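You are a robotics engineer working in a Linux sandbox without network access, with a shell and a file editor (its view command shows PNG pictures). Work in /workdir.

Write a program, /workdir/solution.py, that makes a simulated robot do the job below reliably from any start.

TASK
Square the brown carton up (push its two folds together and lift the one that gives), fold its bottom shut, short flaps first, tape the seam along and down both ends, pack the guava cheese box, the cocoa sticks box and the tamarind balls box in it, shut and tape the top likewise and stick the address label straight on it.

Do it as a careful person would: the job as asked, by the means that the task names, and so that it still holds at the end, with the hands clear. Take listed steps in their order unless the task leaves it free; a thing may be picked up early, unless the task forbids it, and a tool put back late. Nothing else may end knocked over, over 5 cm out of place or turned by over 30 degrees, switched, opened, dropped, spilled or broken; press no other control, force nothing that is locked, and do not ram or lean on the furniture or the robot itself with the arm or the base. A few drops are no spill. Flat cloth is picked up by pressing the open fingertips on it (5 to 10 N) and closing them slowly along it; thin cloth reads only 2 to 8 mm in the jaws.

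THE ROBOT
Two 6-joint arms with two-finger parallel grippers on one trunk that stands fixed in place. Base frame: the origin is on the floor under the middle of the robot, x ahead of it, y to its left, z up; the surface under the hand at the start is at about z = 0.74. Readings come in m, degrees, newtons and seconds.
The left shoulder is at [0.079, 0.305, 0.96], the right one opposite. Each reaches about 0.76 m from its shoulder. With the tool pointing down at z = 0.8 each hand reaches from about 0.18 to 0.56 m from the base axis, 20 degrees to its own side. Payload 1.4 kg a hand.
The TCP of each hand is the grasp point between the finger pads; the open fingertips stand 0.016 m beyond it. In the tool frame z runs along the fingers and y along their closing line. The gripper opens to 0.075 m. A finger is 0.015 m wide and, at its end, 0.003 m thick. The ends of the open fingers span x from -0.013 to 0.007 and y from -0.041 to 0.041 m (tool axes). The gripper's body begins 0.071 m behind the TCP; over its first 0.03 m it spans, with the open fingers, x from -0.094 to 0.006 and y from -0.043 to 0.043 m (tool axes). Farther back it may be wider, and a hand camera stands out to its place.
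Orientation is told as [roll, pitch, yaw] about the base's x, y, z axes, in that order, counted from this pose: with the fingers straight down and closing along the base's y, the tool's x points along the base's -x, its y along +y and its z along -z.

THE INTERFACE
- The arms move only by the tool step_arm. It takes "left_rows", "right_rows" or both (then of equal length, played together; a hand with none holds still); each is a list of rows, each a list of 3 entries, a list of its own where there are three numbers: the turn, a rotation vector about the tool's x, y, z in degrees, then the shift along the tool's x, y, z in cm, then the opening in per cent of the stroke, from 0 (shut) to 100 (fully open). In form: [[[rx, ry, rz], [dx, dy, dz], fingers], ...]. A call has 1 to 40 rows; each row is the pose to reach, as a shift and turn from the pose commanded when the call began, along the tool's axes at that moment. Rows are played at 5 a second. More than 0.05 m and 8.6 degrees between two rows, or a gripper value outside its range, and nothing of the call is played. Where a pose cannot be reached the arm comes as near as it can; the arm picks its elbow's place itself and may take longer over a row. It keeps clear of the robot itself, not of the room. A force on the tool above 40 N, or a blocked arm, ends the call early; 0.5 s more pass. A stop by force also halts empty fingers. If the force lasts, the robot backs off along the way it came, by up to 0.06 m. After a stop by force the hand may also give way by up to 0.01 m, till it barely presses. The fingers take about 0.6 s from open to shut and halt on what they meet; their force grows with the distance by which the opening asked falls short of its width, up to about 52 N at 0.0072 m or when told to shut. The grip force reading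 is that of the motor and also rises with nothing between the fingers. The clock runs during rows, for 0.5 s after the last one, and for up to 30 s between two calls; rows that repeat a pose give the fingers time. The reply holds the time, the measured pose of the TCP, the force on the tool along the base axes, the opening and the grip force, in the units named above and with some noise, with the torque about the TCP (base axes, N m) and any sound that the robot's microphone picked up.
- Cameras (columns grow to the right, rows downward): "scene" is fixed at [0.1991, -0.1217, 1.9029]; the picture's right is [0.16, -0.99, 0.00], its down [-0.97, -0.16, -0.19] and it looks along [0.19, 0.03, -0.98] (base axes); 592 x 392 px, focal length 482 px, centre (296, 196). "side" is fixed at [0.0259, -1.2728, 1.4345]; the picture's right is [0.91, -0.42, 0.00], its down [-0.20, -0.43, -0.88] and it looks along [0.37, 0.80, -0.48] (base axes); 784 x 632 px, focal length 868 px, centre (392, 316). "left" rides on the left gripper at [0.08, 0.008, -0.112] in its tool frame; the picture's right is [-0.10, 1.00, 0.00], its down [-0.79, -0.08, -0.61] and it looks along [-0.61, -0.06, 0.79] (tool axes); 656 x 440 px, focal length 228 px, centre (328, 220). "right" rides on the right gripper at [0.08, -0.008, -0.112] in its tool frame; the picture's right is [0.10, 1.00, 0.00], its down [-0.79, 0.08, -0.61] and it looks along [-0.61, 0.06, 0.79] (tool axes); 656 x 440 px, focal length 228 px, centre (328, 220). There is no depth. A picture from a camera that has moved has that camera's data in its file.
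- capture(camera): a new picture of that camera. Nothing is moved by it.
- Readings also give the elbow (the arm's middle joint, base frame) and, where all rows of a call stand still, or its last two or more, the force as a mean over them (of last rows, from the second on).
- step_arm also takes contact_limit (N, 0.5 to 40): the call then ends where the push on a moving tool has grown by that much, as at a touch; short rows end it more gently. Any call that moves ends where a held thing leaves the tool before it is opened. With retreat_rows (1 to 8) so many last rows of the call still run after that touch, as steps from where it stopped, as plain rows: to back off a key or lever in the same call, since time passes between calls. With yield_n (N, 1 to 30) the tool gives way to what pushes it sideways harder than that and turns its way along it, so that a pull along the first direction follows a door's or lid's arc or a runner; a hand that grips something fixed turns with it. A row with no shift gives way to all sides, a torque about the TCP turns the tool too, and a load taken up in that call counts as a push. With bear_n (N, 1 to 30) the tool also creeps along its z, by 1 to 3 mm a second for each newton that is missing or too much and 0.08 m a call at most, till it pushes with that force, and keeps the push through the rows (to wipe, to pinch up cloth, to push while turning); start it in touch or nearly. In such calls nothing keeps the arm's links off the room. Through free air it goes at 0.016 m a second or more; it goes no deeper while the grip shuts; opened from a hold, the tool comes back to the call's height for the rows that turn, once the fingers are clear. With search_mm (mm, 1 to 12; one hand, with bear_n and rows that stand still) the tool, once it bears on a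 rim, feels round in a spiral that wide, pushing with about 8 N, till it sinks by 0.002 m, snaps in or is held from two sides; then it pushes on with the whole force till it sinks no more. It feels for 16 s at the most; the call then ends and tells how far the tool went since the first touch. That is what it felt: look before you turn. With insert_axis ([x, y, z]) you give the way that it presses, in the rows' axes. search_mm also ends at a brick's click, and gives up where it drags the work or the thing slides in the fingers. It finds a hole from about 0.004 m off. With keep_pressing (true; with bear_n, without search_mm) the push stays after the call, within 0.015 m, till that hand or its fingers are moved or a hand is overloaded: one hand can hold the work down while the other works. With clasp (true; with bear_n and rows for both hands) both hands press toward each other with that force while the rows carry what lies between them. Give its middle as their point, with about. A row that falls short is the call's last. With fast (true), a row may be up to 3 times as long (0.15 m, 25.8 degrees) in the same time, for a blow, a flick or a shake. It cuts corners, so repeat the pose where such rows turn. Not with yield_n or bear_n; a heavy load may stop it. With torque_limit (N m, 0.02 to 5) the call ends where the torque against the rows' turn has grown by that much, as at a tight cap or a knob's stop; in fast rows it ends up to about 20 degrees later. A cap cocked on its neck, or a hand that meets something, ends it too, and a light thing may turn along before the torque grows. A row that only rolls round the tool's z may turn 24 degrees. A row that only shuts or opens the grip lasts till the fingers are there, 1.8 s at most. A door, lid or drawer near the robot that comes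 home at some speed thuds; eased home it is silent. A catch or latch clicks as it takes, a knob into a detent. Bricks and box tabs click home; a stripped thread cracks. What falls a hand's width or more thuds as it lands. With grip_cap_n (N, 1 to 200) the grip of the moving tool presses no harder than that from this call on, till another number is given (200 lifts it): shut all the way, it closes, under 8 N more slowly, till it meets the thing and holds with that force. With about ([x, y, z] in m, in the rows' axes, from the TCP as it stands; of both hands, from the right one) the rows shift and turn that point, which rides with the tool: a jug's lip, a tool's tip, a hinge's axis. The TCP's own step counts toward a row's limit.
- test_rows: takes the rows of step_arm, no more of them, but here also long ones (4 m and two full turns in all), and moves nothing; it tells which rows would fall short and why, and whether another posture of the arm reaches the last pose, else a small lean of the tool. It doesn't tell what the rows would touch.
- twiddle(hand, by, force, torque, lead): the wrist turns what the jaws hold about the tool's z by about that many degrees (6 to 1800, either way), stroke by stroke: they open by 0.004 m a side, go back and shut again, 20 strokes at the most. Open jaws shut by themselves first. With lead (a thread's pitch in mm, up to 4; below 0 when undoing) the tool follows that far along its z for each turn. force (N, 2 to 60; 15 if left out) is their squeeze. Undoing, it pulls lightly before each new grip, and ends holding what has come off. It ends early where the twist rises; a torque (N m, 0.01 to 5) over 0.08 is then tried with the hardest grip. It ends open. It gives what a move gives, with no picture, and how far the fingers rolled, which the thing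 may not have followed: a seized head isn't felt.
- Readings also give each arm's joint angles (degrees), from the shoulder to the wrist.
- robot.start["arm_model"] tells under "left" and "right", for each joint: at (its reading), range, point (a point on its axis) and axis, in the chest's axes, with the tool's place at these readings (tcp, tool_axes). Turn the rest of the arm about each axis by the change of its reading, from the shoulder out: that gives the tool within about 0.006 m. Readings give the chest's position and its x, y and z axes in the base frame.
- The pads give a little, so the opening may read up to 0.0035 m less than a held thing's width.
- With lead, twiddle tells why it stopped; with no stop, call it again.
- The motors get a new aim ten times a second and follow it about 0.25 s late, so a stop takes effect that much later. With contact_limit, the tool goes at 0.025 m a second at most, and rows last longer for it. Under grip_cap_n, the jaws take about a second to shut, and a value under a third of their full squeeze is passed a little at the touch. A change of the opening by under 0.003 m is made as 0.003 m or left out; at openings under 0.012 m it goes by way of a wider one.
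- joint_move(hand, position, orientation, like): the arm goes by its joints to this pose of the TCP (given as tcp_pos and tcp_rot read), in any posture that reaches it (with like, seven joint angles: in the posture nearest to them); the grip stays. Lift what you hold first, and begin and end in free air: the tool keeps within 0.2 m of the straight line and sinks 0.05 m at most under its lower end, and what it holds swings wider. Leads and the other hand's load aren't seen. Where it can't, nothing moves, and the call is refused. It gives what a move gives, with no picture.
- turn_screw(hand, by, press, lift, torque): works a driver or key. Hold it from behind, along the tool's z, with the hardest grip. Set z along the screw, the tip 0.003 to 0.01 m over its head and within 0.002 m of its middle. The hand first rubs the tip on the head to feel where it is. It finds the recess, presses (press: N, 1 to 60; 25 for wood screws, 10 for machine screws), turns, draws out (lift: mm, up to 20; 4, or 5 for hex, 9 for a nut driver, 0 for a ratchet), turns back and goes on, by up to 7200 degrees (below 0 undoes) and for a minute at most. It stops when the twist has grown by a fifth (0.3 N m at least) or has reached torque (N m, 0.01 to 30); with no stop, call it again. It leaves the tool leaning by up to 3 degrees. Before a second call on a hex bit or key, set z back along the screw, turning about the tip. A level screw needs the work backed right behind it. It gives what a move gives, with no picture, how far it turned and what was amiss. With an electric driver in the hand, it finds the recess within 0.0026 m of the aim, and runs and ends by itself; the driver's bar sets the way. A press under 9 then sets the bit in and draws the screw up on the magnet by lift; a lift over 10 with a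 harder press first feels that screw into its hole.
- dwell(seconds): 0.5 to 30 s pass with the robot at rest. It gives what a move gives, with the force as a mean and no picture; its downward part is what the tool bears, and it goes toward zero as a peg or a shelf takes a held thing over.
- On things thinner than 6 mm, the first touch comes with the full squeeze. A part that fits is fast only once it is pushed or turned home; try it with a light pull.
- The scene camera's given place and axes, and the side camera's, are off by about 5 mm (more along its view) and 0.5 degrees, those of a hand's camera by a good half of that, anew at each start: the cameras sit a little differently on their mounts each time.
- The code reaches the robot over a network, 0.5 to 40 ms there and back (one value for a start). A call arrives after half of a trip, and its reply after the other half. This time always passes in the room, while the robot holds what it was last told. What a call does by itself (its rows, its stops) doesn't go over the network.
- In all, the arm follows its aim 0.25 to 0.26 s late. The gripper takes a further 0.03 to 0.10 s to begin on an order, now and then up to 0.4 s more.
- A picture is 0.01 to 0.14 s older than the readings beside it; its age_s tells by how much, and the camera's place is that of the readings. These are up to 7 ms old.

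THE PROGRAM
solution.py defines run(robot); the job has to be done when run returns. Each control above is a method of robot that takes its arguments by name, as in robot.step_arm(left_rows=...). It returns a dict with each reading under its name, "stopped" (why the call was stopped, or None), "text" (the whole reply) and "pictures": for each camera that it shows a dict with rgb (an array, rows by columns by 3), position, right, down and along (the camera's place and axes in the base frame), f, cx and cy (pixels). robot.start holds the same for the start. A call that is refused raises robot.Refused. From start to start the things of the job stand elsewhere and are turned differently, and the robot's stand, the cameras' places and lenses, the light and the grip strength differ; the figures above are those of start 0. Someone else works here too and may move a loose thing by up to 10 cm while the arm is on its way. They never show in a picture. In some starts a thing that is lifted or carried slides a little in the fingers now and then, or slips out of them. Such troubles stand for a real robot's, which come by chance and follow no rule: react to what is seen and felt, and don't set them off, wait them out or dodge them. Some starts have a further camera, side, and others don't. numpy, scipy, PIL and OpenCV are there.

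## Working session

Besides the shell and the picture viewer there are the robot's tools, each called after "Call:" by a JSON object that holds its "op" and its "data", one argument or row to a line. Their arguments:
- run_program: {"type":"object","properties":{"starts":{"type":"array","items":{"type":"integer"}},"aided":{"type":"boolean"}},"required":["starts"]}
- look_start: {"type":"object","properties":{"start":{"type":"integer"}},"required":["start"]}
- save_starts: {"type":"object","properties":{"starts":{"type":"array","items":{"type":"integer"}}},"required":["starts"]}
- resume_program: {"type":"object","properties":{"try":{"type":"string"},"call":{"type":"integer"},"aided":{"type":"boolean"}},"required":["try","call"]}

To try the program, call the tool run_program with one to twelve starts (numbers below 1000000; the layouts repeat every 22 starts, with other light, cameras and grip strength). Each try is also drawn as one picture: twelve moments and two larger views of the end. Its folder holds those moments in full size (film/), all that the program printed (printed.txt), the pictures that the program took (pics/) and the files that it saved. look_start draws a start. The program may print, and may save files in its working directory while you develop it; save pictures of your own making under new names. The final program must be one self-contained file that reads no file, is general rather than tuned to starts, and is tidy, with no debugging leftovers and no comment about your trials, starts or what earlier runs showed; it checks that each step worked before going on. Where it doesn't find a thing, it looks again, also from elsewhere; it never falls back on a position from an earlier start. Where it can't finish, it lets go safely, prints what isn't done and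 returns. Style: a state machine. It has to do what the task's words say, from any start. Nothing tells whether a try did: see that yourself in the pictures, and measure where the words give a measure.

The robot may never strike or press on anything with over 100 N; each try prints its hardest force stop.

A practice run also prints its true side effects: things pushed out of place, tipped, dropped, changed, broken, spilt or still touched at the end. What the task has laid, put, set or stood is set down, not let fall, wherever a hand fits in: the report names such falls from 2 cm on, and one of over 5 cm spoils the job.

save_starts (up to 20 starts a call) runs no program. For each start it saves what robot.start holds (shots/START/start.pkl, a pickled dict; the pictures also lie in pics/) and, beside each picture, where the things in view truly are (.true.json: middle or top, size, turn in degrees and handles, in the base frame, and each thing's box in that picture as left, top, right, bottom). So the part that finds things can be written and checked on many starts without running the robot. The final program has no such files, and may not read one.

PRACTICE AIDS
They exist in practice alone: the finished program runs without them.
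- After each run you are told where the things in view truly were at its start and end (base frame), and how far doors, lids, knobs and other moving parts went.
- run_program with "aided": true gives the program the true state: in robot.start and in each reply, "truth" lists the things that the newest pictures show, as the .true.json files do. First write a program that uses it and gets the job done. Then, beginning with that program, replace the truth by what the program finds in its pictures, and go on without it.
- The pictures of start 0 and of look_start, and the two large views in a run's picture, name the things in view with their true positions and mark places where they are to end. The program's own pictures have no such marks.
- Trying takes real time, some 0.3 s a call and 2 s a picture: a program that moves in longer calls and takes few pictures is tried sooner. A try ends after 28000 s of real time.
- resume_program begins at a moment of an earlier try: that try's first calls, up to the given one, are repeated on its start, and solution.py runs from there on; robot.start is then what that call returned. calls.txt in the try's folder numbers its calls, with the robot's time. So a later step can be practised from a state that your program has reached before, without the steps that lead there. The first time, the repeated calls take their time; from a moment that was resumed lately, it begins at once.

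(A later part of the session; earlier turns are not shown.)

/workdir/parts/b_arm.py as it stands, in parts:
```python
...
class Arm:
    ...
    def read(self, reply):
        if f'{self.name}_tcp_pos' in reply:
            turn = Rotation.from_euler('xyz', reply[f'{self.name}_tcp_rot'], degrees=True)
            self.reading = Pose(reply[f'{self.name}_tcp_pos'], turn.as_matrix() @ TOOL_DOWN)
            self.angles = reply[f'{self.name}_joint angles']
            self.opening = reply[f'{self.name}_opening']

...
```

```bash
cd /workdir; grep -n "class Pinch" -B3 -A100 parts/g_skills.py; grep -n "def plan_haul" -A40 parts/g_skills.py; sed -n 450,470p parts/h_job.py; ./M 161_227:353,401 161_229:373 161_224:365; S=227 N=50 ./G 161 | head -12
```

```text
341-        return best_of(itertools.product(places, (0.025, 0.06), hauls[:80]), ease, enough)
342-
343-
344:class Pinch:
345-    """A hold on one of the carton's upper flaps, by its edge or by its end, in the carton's frame."""
346-
347-    JAWS, DEPTH = 0.045, 0.019
348-
349-    def __init__(self, carton, k, offset, slant, side):
350-        flap, width = carton.middle.inverse() @ carton.flap(k, carton.upper[k]), carton.wall(k)[1]
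351-        axes, touched = rx(180 + slant) @ rz(90 * side), [3 * k + 1]
352-        self.by_end = abs(slant) > 90
353-        if self.by_end:
354-            tip, self.out = (0, offset * (width - self.DEPTH), 0.043), offset * axes[1]
355-            touched.append(3 * ((k - offset) % 4) + 1)
356-        else:
357-            tip, self.out = (0, offset * width, carton.FLAP - self.DEPTH), UP / axes[2, 2]
358-        self.pose = flap @ tip_at(tip, axes)
359-        self.carton, self.blocks = carton, carton.stance().inverse() @ carton.shape()
360-        self.untouched = np.delete(self.blocks, touched, 0)
361-
362-    def room(self, pose):
363-        """The gap between the carton and the open hand at a pose."""
364-        finger = FINGER + (0, self.JAWS / 2, 0, 0)
365-        return min(Solids(self.untouched).gap(placed(pose, np.vstack([finger, finger * (1, -1, 1, 1)]))),
366-                   Solids(self.blocks).gap(placed(pose, np.vstack([PALM, STALK]))))
367-
368-
369-class Haul:
370-    """A plan to take the carton by a pinch. The jaws may come tilted: it follows them as it rises."""
371-
372-    def __init__(self, rig, obstacles, arm, pinch, start, tilt):
373-        self.rig, self.obstacles, self.arm, self.pinch = rig, obstacles, arm, pinch
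374-        self.start, self.tilt = start, tilt
375-        self.ease = least(lambda: rig.ease(arm, self.way_in()[::-2], obstacles, Pinch.JAWS),
376-                          lambda: 3000 * pinch.room(pinch.pose))
377-
378-    def taken(self):
379-        tool = (self.start @ self.pinch.pose).backed(0.008)
380-        return Pose(tool.p, rotation(self.tilt * np.cross(UP, tool.R[:, 2]))) @ Pose(-tool.p) @ self.start
381-
382-    def way_in(self):
383-        pose = self.taken() @ self.pinch.pose
384-        return [pose @ Pose(self.pinch.out * distance) for distance in (0.038, 0.03, 0)]
385-
386-    def way_out(self, end):
387-        return [end @ self.pinch.pose @ Pose(self.pinch.out * distance) for distance in (0, 0.038)]
388-
389-    def flight(self, end, lift):
390-        """The carton's frames in the air, with its lowest corner at a height above the table."""
391-        frames = [self.taken().toward(end, share) for share in np.linspace(0, 1, 9)]
392-        return [frame.raised(TABLE + lift - (frame @ self.pinch.blocks)[..., 2].min()) for frame in frames]
393-
394-    def ease_to(self, end, lift):
395-        margin = self.rig.ease(self.arm, self.way_out(end), self.obstacles, Pinch.JAWS)
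396-        last = self.arm.joints(self.way_in()[-1])
397-        for frame in self.flight(end, lift) if margin > 0 else []:
398-            pose = frame @ self.pinch.pose
399-            q, carton = self.arm.joints(pose), self.pinch.carton
400-            margin = least(lambda: min(margin, 45 - np.abs(q - last).max()),
401-                           lambda: self.rig.ease(self.arm, [pose], self.obstacles, 0),
402-                           lambda: 1000 * Solids(frame @ self.pinch.blocks).gap(self.arm.balls(q)[:16]),
403-                           lambda: 1000 * self.obstacles.gap(placed(frame @ carton.stance().inverse(), carton.balls)))
404-            last = q
405-        return margin
406-
407-
408-class Seat:
409-    """How the tape gun sits in the jaws, as told by the red core of its roll in the hand's pictures.
410-
411-    x holds its shift in the tool's frame and its turn round the jaws' closing line.
412-    """
413-
414-    PIVOT = Pose((-0.03, 0, 0))
415-
416-    def __init__(self, rig):
417-        self.rig, self.arm = rig, rig.right
418-        self.x, self.first, self.sigma = np.zeros(4), np.zeros(4), np.array([0.005, 0.005, 0.005, 0])
419-        self.measure()
420-        self.first, self.sigma = self.x.copy(), np.array([0.004, 0, 0.001, 10])
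421-
422-    def slip(self, x):
423-        return self.PIVOT @ Pose(x[:3], ry(x[3])) @ self.PIVOT.inverse()
424-
425-    def blocks(self):
426-        return self.arm.pose @ self.slip(self.x) @ Gun.GRIP.inverse() @ Gun.CORE
427-
428-    def measure(self):
429-        view = self.rig.look(self.arm)
430-        evidence = {(self, view): 2 * np.float32(view.shows('red') + view.shows('pink')) - 1}
431-        fit({self: self.first}, evidence, (60, 40, 25, 15, 8, 5, 3))
432-        return outline_match(evidence, 5) > 0.5
433-
434-    def follow(self):
435-        """Correct the hand's grip by what the gun has slid since it was taken; gives the angle of that."""
436-        if self.measure():
437-            self.arm.grip = Gun.GRIP @ self.slip(self.x - self.first).inverse()
438-        return norm(Gun.GRIP.turn_to(self.arm.grip))
439-
440-
441-class Strip:
442-    """A strip of tape in the laying. The gun's places are the roller's x and z from the rim, and its pitch."""
443-
444-    END, TOP = Carton.LENGTH / 2 + Carton.CARD + Gun.RADIUS, Carton.CARD / 2 + Gun.RADIUS
312:    def plan_haul(self, carton, beds, places, obstacles=None):
313-        """A way to carry the carton to one of these places and on to one of these beds; and its ease."""
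314-        obstacles, hauls = obstacles or self.world.obstacles(but=[self.carton]), []
315-        for bed in beds:
316-            after, laying = carton.tumbled(bed), carton.bed is None and bed is not None
317-            holds = ([(end, -end * slant) for end in (1, -1) for slant in (132, 134, 130)] if laying else
318-                     itertools.product((0, -0.3, 0.3, -0.6, 0.6), sorted(range(-66, 67, 11), key=abs)))
319-            for (offset, slant), k, side in itertools.product(holds, (carton.FRONT, carton.BACK), (1, -1)):
320-                pinch, start = Pinch(after, k, offset, slant, side), carton.middle.turned(rx(180 * laying))
321-                hauls += [Haul(self.rig, obstacles, arm, pinch, start, tilt) for arm in self.rig.arms
322-                          for tilt in ((13, 17, 21) if carton.bed == carton.FRONT else (0,))]
323-        hauls = sorted((haul for haul in hauls if haul.ease > 0), key=lambda haul: haul.tilt / 2 - min(haul.ease, 12))
324-
325-        @functools.cache
326-        def sequel(after, place):
327-            return math.inf if after.bed is None else self.plan_haul(after.at(place), [None], places[:24])[1]
328-
329-        def support(haul, place):
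330-            after, helper = haul.pinch.carton.at(place), self.rig.other(haul.arm)
331-            if not haul.pinch.by_end:
332-                return math.inf
333-            return next(self.braces(helper, after, haul.way_out(after.middle), enough=16), (None, 0))[1] - 8
334-
335-        def ease(plan):
336-            place, lift, haul = plan
337-            return least(lambda: haul.ease, lambda: haul.ease_to(place @ haul.pinch.carton.stance(), lift),
338-                         lambda: sequel(haul.pinch.carton, place), lambda: support(haul, place))
339-
340-        enough = min([8] + [haul.ease for haul in hauls[:1]])
341-        return best_of(itertools.product(places, (0.025, 0.06), hauls[:80]), ease, enough)
342-
343-
344-class Pinch:
345-    """A hold on one of the carton's upper flaps, by its edge or by its end, in the carton's frame."""
346-
347-    JAWS, DEPTH = 0.045, 0.019
348-
349-    def __init__(self, carton, k, offset, slant, side):
350-        flap, width = carton.middle.inverse() @ carton.flap(k, carton.upper[k]), carton.wall(k)[1]
351-        axes, touched = rx(180 + slant) @ rz(90 * side), [3 * k + 1]
352-        self.by_end = abs(slant) > 90
    def lay_on_end(self):
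        self.keep_clear()
        if self.carton.bed is None:
            self.centre()
            self.tumble(Carton.LEFT, Carton.RIGHT)

    # -------------------------------------------------------------------------- the flaps

    def fold_flaps(self):
        """Fold the short flaps in, and the long ones over them till they hold them down."""
        carton = self.carton
        self.keep_clear()
        if carton.upper[::2].min() < 60 or self.measure_long_flaps().max() < 12:
            carton.upper[::2] = np.minimum(carton.upper[::2], 45)
            self.centre()
            self.fold_short_flaps()
        self.fold_long_flaps()
        if self.measure_long_flaps().min() < 33:
            raise Trouble('the flaps do not stay folded')

    def measure_long_flaps(self):
== runs/161_start227
[340] t=531 put the tape gun down
 [348] tape .79 [.459 -.615] 28.6 | [.469 -.605 30]
[348] t=546 lay the carton on its end
 [353] brown .74 [.427 -.114] -85.8 | [.425 -.105 .862] -84.0 w_ b 90 90 90 90 top 0 -1 0 1
 TROUBLE: the right hand missed the flap ['lay_on_end:2269', 'tumble:2226', 'carry:2173', 'pinch:1428']
 [401] peek trouble [.435 -.1 .861] -89.0 w89.8 b 90 90 90 90 top 0 -7 2 _ l err [11 7 3] r err [3 -4 -5]
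While trying to lay the carton on its end: the right hand missed the flap.
[409] t=656 lay the carton on its end
 [414] brown .78 [.406 -.079] -88.0 | [.403 -.074 .861] -86.0 w89.8 b 90 90 90 90 top -0 -1 1 _
 again: the brown carton has moved
[414] t=691 lay the carton on its end
```

View /workdir/tmp/a.png

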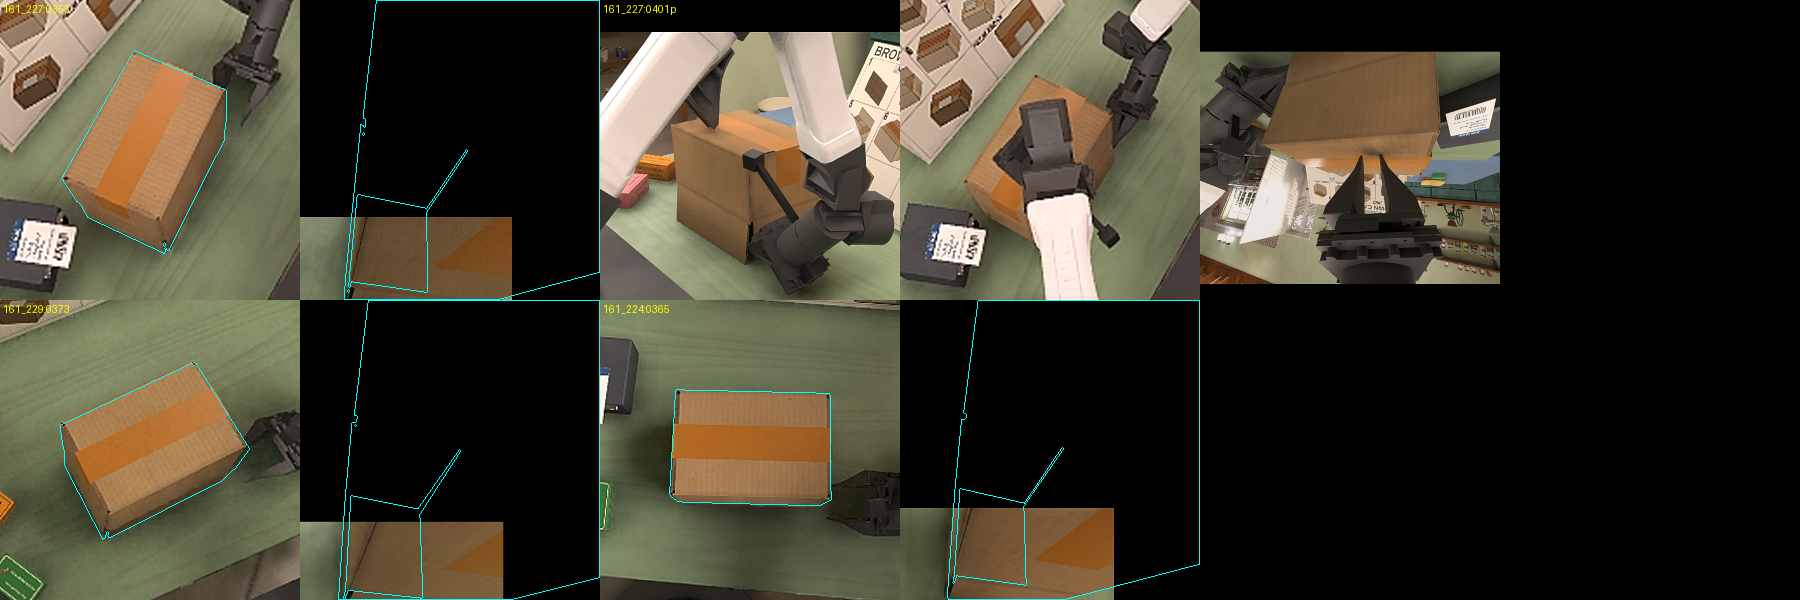

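```bash
cd /workdir; for d in runs/155_* runs/156_* runs/161_*; do python3 - "$d" <<'E'
import sys,re
L=open(sys.argv[1]+'/log.txt').read().splitlines()
for i,l in enumerate(L):
    if 'lay the carton on its end' in l and l.startswith('['):
        n0=int(l[1:l.index(']')])
        for j in range(i+1,len(L)):
            if L[j].startswith('['): break
        n1=int(L[j][1:L[j].index(']')])
        b=[x for x in L[i+1:j] if 'brown' in x and '|' in x]
        tr=any('TROUBLE' in x for x in L[i+1:j])
        if n1-n0>12:
            s=int(sys.argv[1].split('start')[1])
            print(sys.argv[1][5:],s%22,n0,n1-n0,'MISS' if tr else '',re.sub(r' +',' ',b[0])[13:150] if b else ''); break
E
done
```

```text
155_start200 2 375 70  0.75 [ 0.427 -0.111] -86.0 | mid [ 0.424 -0.108 0.862] yaw -86.0 wall nan botLFRB 90 90 90 90 top 0 -1 -0 2
155_start202 4 343 51  0.81 [ 0.429 -0.114] -86.7 | mid [ 0.426 -0.117 0.862] yaw -86.0 wall nan botLFRB 90 90 90 90 top 0 -1 -0 2
155_start203 5 353 47  0.64 [ 0.422 -0.113] -87.1 | mid [ 0.428 -0.114 0.862] yaw -87.0 wall nan botLFRB 90 90 90 90 top -0 -1 0 2
155_start204 6 334 70  0.79 [ 0.426 -0.119] -83.4 | mid [ 0.418 -0.117 0.862] yaw -84.0 wall nan botLFRB 90 90 90 90 top -0 -1 0 2
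155_start205 7 365 53  0.70 [ 0.426 -0.114] -84.9 | mid [ 0.425 -0.104 0.862] yaw -85.0 wall nan botLFRB 90 90 90 90 top 0 -1 -0 2
155_start206 8 404 70  0.70 [ 0.425 -0.114] -87.5 | mid [ 0.42 -0.111 0.862] yaw -87.0 wall 89.7 botLFRB 90 90 90 90 top 0 -1 -0 2
155_start207 9 347 47  0.70 [ 0.426 -0.116] -85.1 | mid [ 0.422 -0.117 0.862] yaw -85.0 wall nan botLFRB 90 90 90 90 top 0 -1 0 2
155_start208 10 319 70  0.72 [ 0.428 -0.119] -85.1 | mid [ 0.44 -0.116 0.862] yaw -85.0 wall 89.7 botLFRB 90 90 90 90 top -0 -1 0 1
155_start209 11 405 43  0.85 [ 0.421 -0.132] -85.8 | mid [ 0.423 -0.127 0.862] yaw -85.0 wall nan botLFRB 90 90 90 90 top 0 -1 -0 2
155_start210 12 456 70  0.75 [ 0.431 -0.112] -85.4 | mid [ 0.431 -0.112 0.862] yaw -86.0 wall nan botLFRB 90 90 90 90 top 0 -1 -0 2
155_start211 13 347 70  0.62 [ 0.424 -0.12 ] -85.3 | mid [ 0.415 -0.118 0.862] yaw -85.0 wall 89.1 botLFRB 90 90 90 90 top -0 -0 0 2
156_start213 15 383 46  0.77 [ 0.426 -0.117] -85.8 | mid [ 0.434 -0.119 0.862] yaw -86.0 wall nan botLFRB 90 90 90 90 top -0 -1 0 2
156_start214 16 395 45  0.74 [ 0.424 -0.117] -88.2 | mid [ 0.422 -0.114 0.862] yaw -86.0 wall nan botLFRB 90 90 90 90 top 0 -1 -0 1
156_start215 17 374 70  0.90 [ 0.429 -0.118] -85.2 | mid [ 0.424 -0.118 0.862] yaw -85.0 wall nan botLFRB 90 90 90 90 top nan -1 -0 2
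156_start216 18 453 49  0.73 [ 0.426 -0.116] -88.0 | mid [ 0.429 -0.119 0.862] yaw -87.0 wall nan botLFRB 90 90 90 90 top 0 -1 -0 2
156_start217 19 401 48  0.69 [ 0.431 -0.116] -86.8 | mid [ 0.429 -0.114 0.862] yaw -86.0 wall nan botLFRB 90 90 90 90 top -0 -1 0 2
156_start218 20 386 45  0.75 [ 0.421 -0.119] -86.7 | mid [ 0.419 -0.122 0.862] yaw -88.0 wall nan botLFRB 90 90 90 90 top 0 -0 0 1
156_start219 21 375 47  0.69 [ 0.429 -0.112] -85.9 | mid [ 0.436 -0.112 0.862] yaw -86.0 wall nan botLFRB 90 90 90 90 top 0 -1 -0 1
156_start220 0 415 53  0.77 [ 0.428 -0.112] -85.5 | mid [ 0.43 -0.114 0.862] yaw -86.0 wall nan botLFRB 90 90 90 90 top 0 -0 -0 2
156_start221 1 339 46  0.66 [ 0.424 -0.114] -83.6 | mid [ 0.436 -0.112 0.862] yaw -84.0 wall nan botLFRB 90 90 90 90 top 0 -1 -0 2
156_start222 2 456 51  0.74 [ 0.423 -0.115] -85.9 | mid [ 0.418 -0.113 0.862] yaw -86.0 wall 89.8 botLFRB 90 90 90 90 top 0 -1 -0 2
161_start224 4 360 61 MISS 0.68 [ 0.423 -0.117] -86.4 | mid [ 0.422 -0.122 0.862] yaw -87.0 wall nan botLFRB 90 90 90 90 top 0 -1 -0 2
161_start225 5 356 70  0.64 [ 0.431 -0.117] -85.3 | mid [ 0.433 -0.12 0.862] yaw -85.0 wall nan botLFRB 90 90 90 90 top -0 -1 0 2
161_start226 6 338 48  0.77 [ 0.425 -0.113] -86.9 | mid [ 0.416 -0.111 0.862] yaw -87.0 wall nan botLFRB 90 90 90 90 top -0 -1 0 2
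161_start227 7 348 61 MISS 0.74 [ 0.427 -0.114] -85.8 | mid [ 0.425 -0.105 0.862] yaw -84.0 wall nan botLFRB 90 90 90 90 top 0 -1 0 1
161_start228 8 409 70  0.77 [ 0.428 -0.112] -86.5 | mid [ 0.421 -0.111 0.862] yaw -86.0 wall nan botLFRB 90 90 90 90 top 0 -1 -0 2
161_start229 9 368 61 MISS 0.62 [ 0.414 -0.113] -86.6 | mid [ 0.413 -0.113 0.862] yaw -86.0 wall 89.8 botLFRB 90 90 90 90 top 0 -1 -0 2
161_start230 10 317 46  0.72 [ 0.424 -0.124] -84.9 | mid [ 0.432 -0.121 0.862] yaw -85.0 wall 89.3 botLFRB 90 90 90 90 top -0 -1 0 2
161_start231 11 430 63  0.71 [ 0.425 -0.128] -87.2 | mid [ 0.423 -0.125 0.862] yaw -85.0 wall nan botLFRB 90 90 90 90 top 0 -1 -0 2
161_start232 12 458 61 MISS 0.74 [ 0.431 -0.113] -85.6 | mid [ 0.43 -0.116 0.862] yaw -86.0 wall nan botLFRB 90 90 90 90 top 0 -1 -0 2
161_start233 13 406 48  0.76 [ 0.424 -0.118] -84.4 | mid [ 0.418 -0.118 0.862] yaw -85.0 wall 88.9 botLFRB 90 90 90 90 top 0 -1 -0 2
161_start234 14 416 45  0.73 [ 0.419 -0.184] -85.5 | mid [ 0.416 -0.186 0.862] yaw -86.0 wall 89.8 botLFRB 90 90 90 90 top 0 -1 -0 2
```

```bash
cd /workdir; sed -n 1,247p parts/f_rig.py
```

```text
# ------------------------------------------------------------------------------ motion

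class Rig:
    """Moves the arms in true coordinates, finds ways round things and takes pictures."""

    def __init__(self, robot, world):
        self.robot, self.world = robot, world
        self.left, self.right = self.arms = Arm('left'), Arm('right')
        self.scene, self.table_tints = Mount(), {}
        self.heard = []
        for arm in self.arms:
            arm.read(robot.start)
            arm.goal = arm.sent = arm.reading

    def other(self, arm):
        return self.right if arm is self.left else self.left

    def call(self, tool, **arguments):
        try:
            reply = getattr(self.robot, tool)(**arguments)
        except self.robot.Refused as refusal:
            raise Trouble(f'{tool} was refused: {refusal}') from None
        for arm in self.arms:
            arm.read(reply)
        for line in reply['text'].splitlines():
            if line.startswith('heard:'):
                self.heard += line.replace(',', ' ').split()[1:]
        return reply

    def look(self, owner):
        camera = 'scene' if owner is self.scene else owner.name
        picture = self.call('capture', camera=camera)['pictures'][camera]
        return View(picture, owner, self.arms, self.table_tints)

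    def play(self, paths, **options):
        """Run paths of one true pose and one opening a row. After a stop, two more rows lead back on to them."""
        done = lead = 0
        while done < len(next(iter(paths.values()))):
            rows, last = {}, {}
            for arm, path in paths.items():
                poses, openings = zip(*path[done:done + 40 - lead])
                orders = [arm.order(pose) for pose in poses]
                last[arm], arm.jaws = (poses[-1], orders[-1]), openings[-1]
                orders = [arm.sent.toward(orders[0], (k + 1) / (lead + 1)) for k in range(lead)] + orders
                rows[f'{arm.name}_rows'] = list(map(arm.row, orders, openings[:1] * lead + openings))
            reply = self.call('step_arm', **rows, **options)
            stop = reply['stopped'] or ''.join(re.findall(r'.*out of reach.*', reply['text']))
            for arm in paths:
                arm.goal, arm.sent = (arm.pose, arm.reading) if stop else last[arm]
                arm.in_step &= not stop
            for arm in paths:
                if arm.load and (arm.opening < arm.load.thinnest or f'{arm.name} hand): the held thing left' in stop):
                    arm.shed_load()
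                    raise Trouble(f'the {arm.name} hand has lost what it held')
            if stop and not self.is_harmless(stop):
                raise Trouble(stop)
            done += max((int(re.search(r'row (\d+)', stop)[1]) if stop else 40) - lead, 1)
            lead = 2 * bool(stop)

    def is_harmless(self, stop):
        """Whether a stop only tells that something has left open jaws, or that a row fell a little short."""
        return (any(arm.jaws and f'{arm.name} hand): the held thing left' in stop for arm in self.arms)
                or re.search(r'row \d.*short by 0\.00[0-7] m and [0-2]\.', stop))

    def would_clash(self, arm, pose, other_poses):
        """Whether the robot's control would stop the arms, one going to a pose and the other on through its own."""
        other, first, last = self.other(arm), arm.joints(arm.sent), arm.joints(arm.order(pose))
        orders = {arm: [arm.tool(q) for q in np.linspace(first, last, 8)] + [arm.tool(last)] * len(other_poses),
                  other: [other.sent] * 8 + [other.order(pose) for pose in other_poses]}
        rows = {f'{hand.name}_rows': [hand.row(order, hand.jaws) for order in orders[hand]] for hand in orders}
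        return 'meet the other arm' in self.call('test_rows', **rows)['text']

    def move_together(self, ways, speed=0.1, jaws=None, **options):
        """Move along straight lines through poses, as many for each arm; the jaws may change on the way."""
        ways = {arm: [arm.goal] + list(way) for arm, way in ways.items()}
        rows = np.max([[max(5 * norm(b.p - a.p) / speed, norm(a.turn_to(b)) / 6.5, 1e-3)
                        + norm((b.wrench - a.wrench)[:3]) / 2 for a, b in zip(way, way[1:])]
                       for way in ways.values()], 0)
        clock = np.r_[0, np.cumsum(rows)]
        ticks = np.linspace(0, clock[-1], math.ceil(clock[-1]) + 1)
        places = np.interp(ticks, clock, np.arange(len(clock)))
        legs = np.minimum(places.astype(int), len(rows) - 1)
        self.play({arm: list(zip([way[k].toward(way[k + 1], place - k) for k, place in zip(legs, places)],
                                 np.linspace(arm.jaws, arm.jaws if jaws is None else jaws, len(ticks))))
                   for arm, way in ways.items()}, **options)

    def move(self, arm, *way, speed=0.1, **options):
        self.move_together({arm: way}, speed, **options)

    def grip(self, arm, jaws, force=200):
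        arm.jaws = jaws
        self.move(arm, arm.goal, grip_cap_n=force)

    def settle(self, *arms):
        """Take up what the soft joints fall short of their aim in free air."""
        for arm in arms:
            arm.trim = np.clip(arm.trim + arm.joints(arm.goal) - arm.joints(arm.pose), -2.5, 2.5)
        self.move_together({arm: [arm.goal] for arm in arms})

    def shove(self, arm, goal, load):
        """Slide what the fingertips bear on to a goal, pushing harder for as long as they fall short."""
        force = load * (0.4 * unit(goal.p - arm.goal.p) - UP)
        self.move(arm, arm.goal.pressing(force), goal.pressing(force), speed=0.06)
        for _ in range(3):
            short = arm.lag * (1, 1, 0)
            if norm(short) > 0.005:
                force = force + np.clip(220 * short, -4, 4)
                self.move(arm, goal.pressing(force))

    def push_home(self, arm, way):
        """Push along a way against the other hand, harder and harder, till they are as close as their goals."""
        other, force = self.other(arm), 0
        bearing = other.goal.wrench[:3]
        while force < 9 and (short := (arm.lag - other.lag) @ way) > 0.002:
            force += np.clip(150 * short, 0.5, 2.5)
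            self.move_together({arm: [arm.goal.pressing(force * way)],
                                other: [other.goal.pressing(bearing - 0.8 * force * way)]})

    def travel(self, arm, goal, jaws=None):
        """Go to a pose by any free way, and set the jaws on the way."""
        jaws = arm.jaws if jaws is None or arm.load else jaws
        if jaws == arm.jaws and np.allclose(arm.joints(goal), arm.joints(arm.goal), atol=0.01):
            return
        way = [arm.tool(q) for q in self.route(arm, arm.joints(goal), jaws)]
        arm.trim = np.zeros(6)
        if jaws != arm.jaws and len(way) > 1:
            self.move(arm, *way[:len(way) // 2], speed=0.2)
            way = way[len(way) // 2:]
        arm.jaws = jaws
        self.move(arm, *way, speed=0.2)
        if not arm.in_step:
            self.get_in_step(arm)

    def get_in_step(self, arm):
        """Rows count from the last command, which a stop leaves unknown: give an absolute one."""
        order = arm.order(arm.goal)
        turn = Rotation.from_matrix(order.R @ TOOL_DOWN).as_euler('xyz', degrees=True)
        try:
            reply = self.call('joint_move', hand=arm.name, position=order.p.tolist(),
                              orientation=turn.tolist(), like=list(arm.angles))
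        except Trouble:
            return
        arm.in_step = not reply['stopped']
        arm.sent = order if arm.in_step else arm.reading

    def room(self, arm, q, obstacles, jaws=None, tip_weight=1):
        """The arm's least distance from the obstacles and from itself."""
        balls = arm.balls(q, jaws)
        outriggers = balls[-len(STALK) - len(arm.cargo):][2:]
        gaps = obstacles.gaps(balls[3:]) * np.where(balls[3:, 3] < 0.0075, tip_weight, 1)
        return min(gaps.min(), ball_gap(outriggers, balls[:13]) + 0.015)

    def ease(self, arm, poses, obstacles, jaws=None):
        """The least margin that the poses leave, in degrees of a joint or in millimetres."""
        margin = math.inf
        for pose in poses:
            margin = min(margin, arm.slack(pose) - 2)
            if margin > 0:
                margin = min(margin, 1000 * self.room(arm, arm.joints(pose), obstacles, jaws, 3))
            if margin <= 0:
                break
        return margin

    def route(self, arm, goal, jaws):
        """Joint angles in small steps to a goal, by the shortest way over a random roadmap."""
        start, other = arm.joints(arm.goal), self.other(arm)
        obstacles, beside = self.world.obstacles(), other.bulk(other.goal)
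        levers = np.array([1, 1, 0.8, 0.5, 0.45, 0.35])

        def gaps(q, opening):
            return np.array([self.room(arm, q, obstacles, opening), ball_gap(arm.balls(q, opening), beside)])

        ends = [(start, arm.jaws, gaps(start, arm.jaws)), (goal, jaws, gaps(goal, jaws))]
        if ends[1][2].min() < -0.01:
            raise Trouble(f'something is in the {arm.name} arm\'s way')

        def free(q):
            distances = [norm((q - end) * levers) for end, _, _ in ends]
            wanted = np.min([gap - 0.002 + 0.001 * far for (_, _, gap), far in zip(ends, distances)], 0)
            return all(gaps(q, ends[np.argmin(distances)][1]) >= np.minimum(wanted, clearance))

        def steps(a, b):
            return np.linspace(a, b, int(norm((b - a) * levers) / 1.5) + 2)[1:]

        def clear(a, b):
            return all(map(free, RANDOM.permutation(steps(a, b))))

        for count, clearance in ((200, 0.025), (300, 0.018), (400, 0.01)):
            if clear(start, goal):
                return steps(start, goal)
            shares = np.clip(RANDOM.uniform(-0.5, 1.5, (3 * count, 1)), 0, 1)
            spread = RANDOM.uniform(3, count / 7, shares.shape) / np.sqrt(levers)
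            samples = np.clip(start + shares * (goal - start) + RANDOM.normal(0, spread), arm.LOW + 7, arm.HIGH - 7)
            nodes = np.array([start, goal, *itertools.islice(filter(free, samples), count)])
            path = nodes[shortest_path(norm((nodes[:, None] - nodes) * levers), lambda a, b: clear(nodes[a], nodes[b]))]
            if len(path):
                return np.vstack([steps(a, b) for a, b in zip(path, path[1:])])
        raise Trouble(f'the {arm.name} arm finds no free way')


def shortest_path(lengths, passable):
    """The nodes on the shortest way from node 0 to node 1, or none."""
    reached, heap = set(), [(0, 0, [0])]
    while heap:
        _, length, path = heapq.heappop(heap)
        here = path[-1]
        if here in reached or (here and not passable(path[-2], here)):
            continue
        if here == 1:
            return path
        reached.add(here)
        for k in set(range(len(lengths))) - reached:
            farther = length + lengths[here, k]
            heapq.heappush(heap, (farther + lengths[k, 1], farther, path + [k]))
    return []


def least(*margins):
    """The least of some margins, given as functions; none is worked out once one has failed."""
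    smallest = math.inf
    for margin in margins:
        if smallest > 0:
            smallest = min(smallest, margin())
    return smallest


def ranked(options, ease, enough):
    """The possible options and their ease: those with enough of it as they come, then the others, the easiest first."""
    others = []
    for option in options:
        margin = ease(option)
        if margin >= enough:
            yield option, margin
        elif margin > 0:
            others.append((option, margin))
    yield from sorted(others, key=lambda other: -other[1])


def best_of(options, ease, enough=8):
    return next(ranked(options, ease, enough), (None, 0))


def choose(options, ease, what, enough=8):
    best, margin = best_of(options, ease, enough)
    if not margin:
        raise Trouble(f'there is no way to {what}')
    return best
```

```bash
cd /workdir; sed -n 1,150p parts/c_things.py; STEP="wedge_in:99 push_home:99" ./R 161_start227 348 "" "stand it on its bottom"; cat cfg.json
```

```text
# ------------------------------------------------------------------------------ the things

class Thing:
    """A thing on the table, made of cuboids. x begins with its place and yaw."""

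    period, thinnest = 180, 0.01

    def __init__(self, name, colours, parts=None):
        self.name, self.colours, self.parts = name, colours, parts
        self.x = np.zeros(3)
        self.sigma = np.array([0.03, 0.03, 15.0])
        self.on_table = self.handled = False
        self.home = None

    @property
    def pose(self):
        return Pose((self.x[0], self.x[1], TABLE), rz(self.x[2]))

    def put(self, pose):
        self.x[:3] = *pose.p[:2], pose.yaw

    def guises(self):
        """The values of x for all the ways in which the thing may rest on its place."""
        return [self.x.copy()]

    def shape(self):
        return self.parts

    def blocks(self):
        return self.pose @ self.shape()

    def bulk(self):
        """The cuboids that the arms keep clear of."""
        return self.blocks()


class Box(Thing):
    HANG = 0.036

    def __init__(self, name, colours, size, weight=0.0):
        length, width, height = self.size = size
        self.weight, self.jaws = weight, width + 0.022
        self.balls = np.vstack([beads(((height - length) / 2, y, height / 2), ((length - height) / 2, y, height / 2),
                                      height / 2, 4) for y in ((height - width) / 2, (width - height) / 2)])
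        corners = block((-length / 2, -width / 2, 0), (length / 2, width / 2, height))
        super().__init__(name, colours, corners[None])

    def grip(self, turn, shift, lean, cant, raised_for=0):
        """A tool pose across the box, leaning along it and canted to one side."""
        height = 0.021 + 0.0006 * max(abs(cant), abs(raised_for))
        return Pose(R=rz(turn)) @ Pose((shift, 0, height), rx(cant) @ aim(0, 90 - lean))

    def end_grip(self, turn):
        """A tool pose at one end, such that the other end hangs down when the tool is upright."""
        reach, height = self.size[0] - 0.02, self.size[2] - 0.014
        lean = math.degrees((self.HANG - height) / reach)
        return Pose(R=rz(turn)) @ tip_at((self.size[0] / 2 - reach, 0, height), aim(0, 90 - lean))


class Gun(Thing):
    """The tape gun on its side: the handle toward -x, the roller toward +x.

    The last entry of x tells whether it stands on its edge instead, as it may after a fall.
    """

    period = 360
    MIDDLE = 0.029
    HUB = np.array([0.038, 0.0075, 0])
    CORE = disc(HUB, 0.0355, 0.055, 0.056)
    ROLLER = np.array([0.1415, -0.0505, MIDDLE])
    RADIUS = 0.012
    GRIP = Pose((-0.04, -0.017, 0.024), aim(180, 90))
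    SLIDING_GRIPS = [Pose((x, -0.017, 0.028), aim(0, dip))
                     for x, dip in ((-0.08, 90), (-0.07, 75), (-0.11, 90), (-0.1, 65))] + [GRIP]
    ON_EDGE = tip_at((HUB[0], 0, 0.054), rx(-90) @ rz(-21), HUB + MIDDLE * UP)
    weight, jaws = 3.5, 0.05
    BALLS = np.vstack([beads((-0.14, -0.017, MIDDLE), (-0.03, -0.017, MIDDLE), 0.019, 5),
                       beads((0.1, -0.03, MIDDLE), (0.135, -0.046, MIDDLE), 0.022, 2)])

    def __init__(self):
        handle = block((-0.153, -0.027, 0.013), (-0.02, -0.008, 0.045))
        self.balls = np.vstack([self.BALLS] + [(*(self.HUB + rz(60 * k) @ (0.03, 0, self.MIDDLE)), 0.025)
                                               for k in range(6)])
        super().__init__('tape gun', {'red': 1, 'orange': 1, 'pink': 0.8, 'card': 0.8},
                         np.array([handle, *disc(self.HUB, 0.054, 0.004, 0.054)]))
        self.x, self.sigma = np.zeros(4), np.r_[self.sigma, 0]

    @property
    def on_edge(self):
        return self.x[3] > 0

    @property
    def stance(self):
        return self.ON_EDGE if self.on_edge else Pose()

    @property
    def home_pose(self):
        return Pose((*self.home[:2], TABLE), rz(self.home[2]))

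    def guises(self):
        return [np.r_[self.x[:3], on_edge] for on_edge in ((0, 1) if self.handled or self.on_edge else (0,))]

    def shape(self):
        return self.stance @ self.parts

    def bulk(self):
        head = block((0.08, -0.063, 0), (0.154, 0, 0.056))
        return self.pose @ self.stance @ np.array([head, self.parts[0], *self.parts[1::2]])


class Label(Thing):
    """The white part of the label. The end that stands out from the feeder lies toward -x."""

    SHEET = block((-0.045, -0.03, -0.0002), (0.033, 0.03, 0.0002))
    SEAT, FREE = Pose((-0.043, 0, 0)), 0.03
    balls = lattice((-0.045, -0.03, -0.01), (0.045, 0.03, 0))
    weight, thinnest = 0, -math.inf

    def __init__(self):
        super().__init__('address label', {'white': 1})
        self.sigma = np.array([0.003, 0.003, 1.0])
        self.stance = Pose(0.075 * UP)

    def shape(self):
        return self.stance @ self.SHEET[None]

    @staticmethod
    def tipped(angle, x):
        """The sheet's frame with its free end raised by an angle, about a line across it."""
        return tip_at((x, 0, 0), ry(angle), (x, 0, 0))

    @staticmethod
    def grip(slant, roll):
        """A tool pose with the fingers flat on the free end."""
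        return tip_at((-0.027 - abs(slant) * 1e-4, -slant * 2e-4, 0), aim(slant, 0, roll))


class Carton(Thing):
    """The carton, standing with its seam along x or lying on one of its walls, the bed.

    x holds the place and the yaw, the angle between the front and the left wall, and the angles
    by which the four upper and the four lower flaps are folded in. Of a lying carton, the upper
    flaps are those toward -y.
    """

    LENGTH, WIDTH, HEIGHT, FLAP, CARD = 0.21, 0.14, 0.101, 0.0713, 0.0036
    LEFT, FRONT, RIGHT, BACK = range(4)

    def __init__(self):
        super().__init__('brown carton', {'card': 1, 'orange': 0.8})
/workdir/runs/161_start227/st/348.pkl
{"resume": "/workdir/runs/161_start227/st/348.pkl", "state": "", "stop": "stand it on its bottom", "exp": "", "step": {"wedge_in": 99, "push_home": 99}, "cams": ["side"]}
```

Call:
{"op": "resume_program", "data": {
  "try": "161_start227",
  "call": 348,
  "aided": true
}}

```text
start 227: the program ran to its end; ended at 694 s after 105 calls; force stops 0; side effects: none; picture: runs/162_start227/film.png
truly, at the start (base frame, m): guava cheese box middle [0.328, 0.146, 0.756], turned 42.0 degrees; brown carton inside top [0.315, -0.269, 0.813], turned -71.0 degrees; cocoa sticks box middle [0.367, -0.074, 0.758], turned -3.0 degrees; tamarind balls box middle [0.31, 0.012, 0.759], turned 91.0 degrees; address label middle [0.493, 0.088, 0.815], turned -68.0 degrees; brown carton left bottom flap middle [0.268, -0.247, 0.748], turned to 0.0 degrees (shut 90.0, open 0.0); brown carton left wall middle [0.346, -0.221, 0.748], turned to 2.0 degrees (shut 90.0, open 0.0); brown carton front bottom flap middle [0.276, -0.282, 0.742], turned to 0.0 degrees (shut 90.0, open 0.0);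 brown carton left top flap middle [0.424, -0.194, 0.748], turned to 0.0 degrees (shut 90.0, open 0.0); brown carton back bottom flap middle [0.321, -0.414, 0.751], turned to 0.0 degrees (shut 90.0, open 0.0); brown carton back wall middle [0.403, -0.387, 0.751], turned to 178.0 degrees (shut 90.0, open 0.0); brown carton front top flap middle [0.439, -0.226, 0.742], turned to 0.0 degrees (shut 90.0, open 0.0); brown carton right bottom flap middle [0.336, -0.446, 0.744], turned to -0.0 degrees (shut 90.0, open 0.0); brown carton right wall middle [0.414, -0.42, 0.744], turned to 2.0 degrees (shut 90.0, open 0.0); brown carton back top flap middle [0.485, -0.359, 0.751], turned to 0.0 degrees (shut 90.0, open 0.0); brown carton right top flap middle [0.492, -0.393, 0.744], turned to -0.0 degrees (shut 90.0, open 0.0)
truly, at the end (base frame, m): brown carton middle [0.456, -0.154, 0.849], turned 156.0 degrees; guava cheese box middle [0.328, 0.146, 0.756], turned 42.0 degrees; brown carton inside top [0.372, -0.165, 0.849], turned 156.0 degrees; cocoa sticks box middle [0.418, 0.228, 0.758], turned -59.0 degrees; tamarind balls box middle [0.259, 0.204, 0.759], turned -149.0 degrees; address label middle [0.493, 0.088, 0.815], turned -68.0 degrees; brown carton right wall middle [0.39, -0.124, 0.955], turned to 89.8 degrees (shut 90.0, open 0.0); brown carton right bottom flap middle [0.371, -0.167, 0.92], turned to 89.9 degrees (shut 90.0, open 0.0); brown carton right top flap middle [0.424, -0.049, 0.954], turned to 1.6 degrees (shut 90.0, open 0.0); brown carton back top flap middle [0.361, -0.017, 0.848], turned to 1.4 degrees (shut 90.0, open 0.0); brown carton front bottom flap middle [0.403, -0.185, 0.849], turned to 90.2 degrees (shut 90.0, open 0.0); brown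 carton back bottom flap middle [0.337, -0.156, 0.849], turned to 90.1 degrees (shut 90.0, open 0.0); brown carton back wall middle [0.325, -0.095, 0.848], turned to 90.2 degrees (shut 90.0, open 0.0); brown carton front top flap middle [0.492, -0.076, 0.849], turned to -1.4 degrees (shut 90.0, open 0.0); brown carton left top flap middle [0.425, -0.049, 0.742], turned to 1.2 degrees (shut 90.0, open 0.0); label feeder middle [0.528, 0.102, 0.777], turned -68.0 degrees
truly, parts that move: brown carton left bottom flap turns from 90 (shut) to 0 (open) degrees: 0 at the start, 0 to 94.8 on the way, 89.9 at the end; brown carton left wall turns from 90 (shut) to 0 (open) degrees: 2 at the start, 2 to 135 on the way, 89.8 at the end; brown carton front bottom flap turns from 90 (shut) to 0 (open) degrees: 0 at the start, 0 to 90.3 on the way, 90.2 at the end; brown carton left top flap turns from 90 (shut) to 0 (open) degrees: 0 at the start, 0 to 3.7 on the way, 1.2 at the end; brown carton back bottom flap turns from 90 (shut) to 0 (open) degrees: 0 at the start, -1.9 to 90.3 on the way, 90.1 at the end; brown carton back wall turns from 90 (shut) to 0 (open) degrees: 178 at the start, 45 to 178 on the way, 90.2 at the end; brown carton front top flap turns from 90 (shut) to 0 (open) degrees: 0 at the start, -10.2 to 6.7 on the way, -1.4 at the end; brown carton right bottom flap turns from 90 (shut) to 0 (open) degrees: -0 at the start, -0 to 98.3 on the way, 89.9 at the end
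```

```bash
cd /workdir; ./G 162; ls runs/162_start227/im
```

```text
== runs/162_start227
[348] t=546 lay the carton on its end
 [353] brown .73 [.426 -.112] -85.7 | [.425 -.105 .862] -84.0 w_ b 90 90 90 90 top 0 -1 0 1
 [363] peek wedge_in:1474/1 [.429 -.1 .861] -84.0 w89.8 b 90 90 90 90 top 0 -4 1 _ l err [4 8 -0] r err [0 -1 -1]
 [365] peek wedge_in:1475/1 [.427 -.1 .861] -84.0 w89.8 b 90 90 90 90 top 0 -2 1 _ l err [1 6 -0] r err [0 -1 -0]
 [367] peek wedge_in:1476/1 [.427 -.1 .861] -84.0 w89.8 b 90 90 90 90 top 0 -2 14 _ l err [1 6 -0] r err [3 -4 -4]
 [369] peek wedge_in:1474/1 [.427 -.1 .861] -84.0 w89.8 b 90 90 90 90 top 0 -2 1 _ l err [1 6 -0] r err [-0 -0 -1]
 [371] peek wedge_in:1475/1 [.424 -.101 .861] -84.0 w89.8 b 90 90 90 90 top 0 -0 1 _ l err [-1 6 -1] r err [-0 -0 -1]
 [373] peek wedge_in:1476/1 [.424 -.101 .862] -84.0 w89.8 b 90 90 90 90 top 0 -0 14 0 l err [-1 6 -0] r err [3 -4 -4]
 [375] peek wedge_in:1474/1 [.424 -.101 .861] -84.0 w89.8 b 90 90 90 90 top 0 0 1 _ l err [-1 6 -0] r err [0 -1 -1]
 [377] peek wedge_in:1475/1 [.423 -.101 .861] -84.0 w89.8 b 90 90 90 90 top 0 1 1 _ l err [-3 6 -1] r err [1 -1 -1]
 [379] peek wedge_in:1476/1 [.423 -.101 .862] -84.0 w89.8 b 90 90 90 90 top 0 1 14 -1 l err [-3 6 -1] r err [3 -4 -4]
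 [381] peek wedge_in:1474/1 [.423 -.101 .861] -84.0 w89.8 b 90 90 90 90 top 0 1 1 _ l err [-3 6 -1] r err [-0 -1 -1]
 [383] peek wedge_in:1475/1 [.421 -.101 .861] -84.0 w89.8 b 90 90 90 90 top 0 3 1 _ l err [-4 6 -0] r err [0 -1 -0]
 [385] peek wedge_in:1476/1 [.421 -.101 .862] -84.0 w89.8 b 90 90 90 90 top 0 3 14 -3 l err [-4 6 -0] r err [2 -4 -4]
 [387] peek wedge_in:1474/1 [.421 -.101 .861] -84.0 w89.8 b 90 90 90 90 top 0 3 3 _ l err [-4 6 -0] r err [-0 -0 -1]
 [389] peek wedge_in:1475/1 [.424 -.101 .861] -84.0 w89.8 b 90 90 90 90 top 0 0 1 _ l err [-1 6 -1] r err [-0 -0 -1]
 [391] peek wedge_in:1476/1 [.424 -.101 .862] -84.0 w89.8 b 90 90 90 90 top 0 -0 15 0 l err [-1 6 -1] r err [1 -4 -3]
 [393] peek wedge_in:1474/1 [.424 -.101 .861] -84.0 w89.8 b 90 90 90 90 top 0 -0 1 _ l err [-1 6 -1] r err [0 -0 -1]
 [395] peek wedge_in:1475/1 [.425 -.101 .861] -84.0 w89.8 b 90 90 90 90 top 0 -1 1 _ l err [-0 6 -0] r err [0 -0 -1]
 [397] peek wedge_in:1476/1 [.425 -.101 .862] -84.0 w89.8 b 90 90 90 90 top 0 -1 14 1 l err [-0 6 -0] r err [3 -4 -4]
 [399] peek wedge_in:1474/1 [.425 -.101 .861] -84.0 w89.8 b 90 90 90 90 top 0 -1 1 _ l err [-0 6 -0] r err [0 -1 -1]
 [401] peek wedge_in:1475/1 [.428 -.1 .861] -84.0 w89.8 b 90 90 90 90 top 0 -3 1 _ l err [2 7 -0] r err [0 -0 -1]
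 [403] peek wedge_in:1476/1 [.428 -.1 .861] -85.0 w89.8 b 90 90 90 90 top 0 -3 3 _ l err [3 8 -1] r err [6 -11 -10]
 [405] peek wedge_in:1474/1 [.428 -.1 .861] -85.0 w89.8 b 90 90 90 90 top 0 -3 1 _ l err [3 7 -1] r err [0 -1 -2]
 [407] peek wedge_in:1475/1 [.431 -.1 .861] -85.0 w89.8 b 90 90 90 90 top 0 -5 1 _ l err [6 7 0] r err [0 -0 -2]
 [409] peek wedge_in:1476/1 [.431 -.099 .861] -85.0 w89.8 b 90 90 90 90 top 0 -5 3 _ l err [6 8 0] r err [7 -10 -10]
 [411] peek wedge_in:1474/1 [.431 -.099 .861] -85.0 w89.8 b 90 90 90 90 top 0 -5 1 _ l err [6 8 0] r err [1 -1 -2]
 [413] peek wedge_in:1475/1 [.433 -.099 .861] -85.0 w89.8 b 90 90 90 90 top 0 -7 1 _ l err [9 7 2] r err [1 -0 -2]
 [415] peek wedge_in:1476/1 [.434 -.098 .861] -85.0 w89.8 b 90 90 90 90 top 0 -7 3 _ l err [9 9 2] r err [6 -9 -10]
 [417] peek wedge_in:1474/1 [.434 -.098 .861] -85.0 w89.8 b 90 90 90 90 top 0 -7 1 _ l err [9 9 2] r err [1 -1 -2]
 [419] peek wedge_in:1475/1 [.438 -.098 .861] -85.0 w89.8 b 90 90 90 90 top 0 -10 1 _ l err [13 8 3] r err [1 -0 -1]
 [421] peek wedge_in:1476/1 [.438 -.097 .861] -85.0 w89.8 b 90 90 90 90 top 0 -10 3 _ l err [14 10 3] r err [5 -8 -8]
 [423] peek wedge_in:1477/1 [.437 -.095 .861] -86.0 w89.8 b 90 90 90 90 top 0 -9 3 _ l err [12 12 1] r err [6 -12 -12]
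 [425] peek push_home:1163/1 [.437 -.094 .861] -86.0 w89.8 b 90 90 90 90 top 0 -9 3 _ l err [12 12 1] r err [7 -12 -12]
 [427] peek push_home:1163/1 [.437 -.094 .861] -86.0 w89.8 b 90 90 90 90 top 0 -9 3 _ l err [12 11 2] r err [6 -12 -12]
 [429] peek push_home:1163/1 [.436 -.094 .861] -86.0 w89.8 b 90 90 90 90 top 0 -9 3 _ l err [11 12 2] r err [6 -11 -13]
 [431] peek push_home:1163/1 [.436 -.094 .861] -87.0 w89.8 b 90 90 90 90 top 0 -9 3 _ l err [11 12 2] r err [5 -11 -13]
 [453] brown .85 [.395 -.131] 153.9 | [.391 -.124 .849] 156.0 w_ b _ 90 90 90 top 1 -1 2 1
 shape .86 [.395 -.132] 155 90 -5 1 1 -3 90 88 90 90
[453] t=694 end, real 286 cpu 94
0353.pkl
0353.png
0363p.png
0365p.png
0367p.png
0369p.png
0371p.png
0373p.png
0375p.png
0377p.png
0379p.png
0381p.png
0383p.png
0385p.png
0387p.png
0389p.png
0391p.png
0393p.png
0395p.png
0397p.png
0399p.png
0401p.png
0403p.png
0405p.png
0407p.png
0409p.png
0411p.png
0413p.png
0415p.png
0417p.png
0419p.png
0421p.png
0423p.png
0425p.png
0427p.png
0429p.png
0431p.png
0453.pkl
0453.png
```

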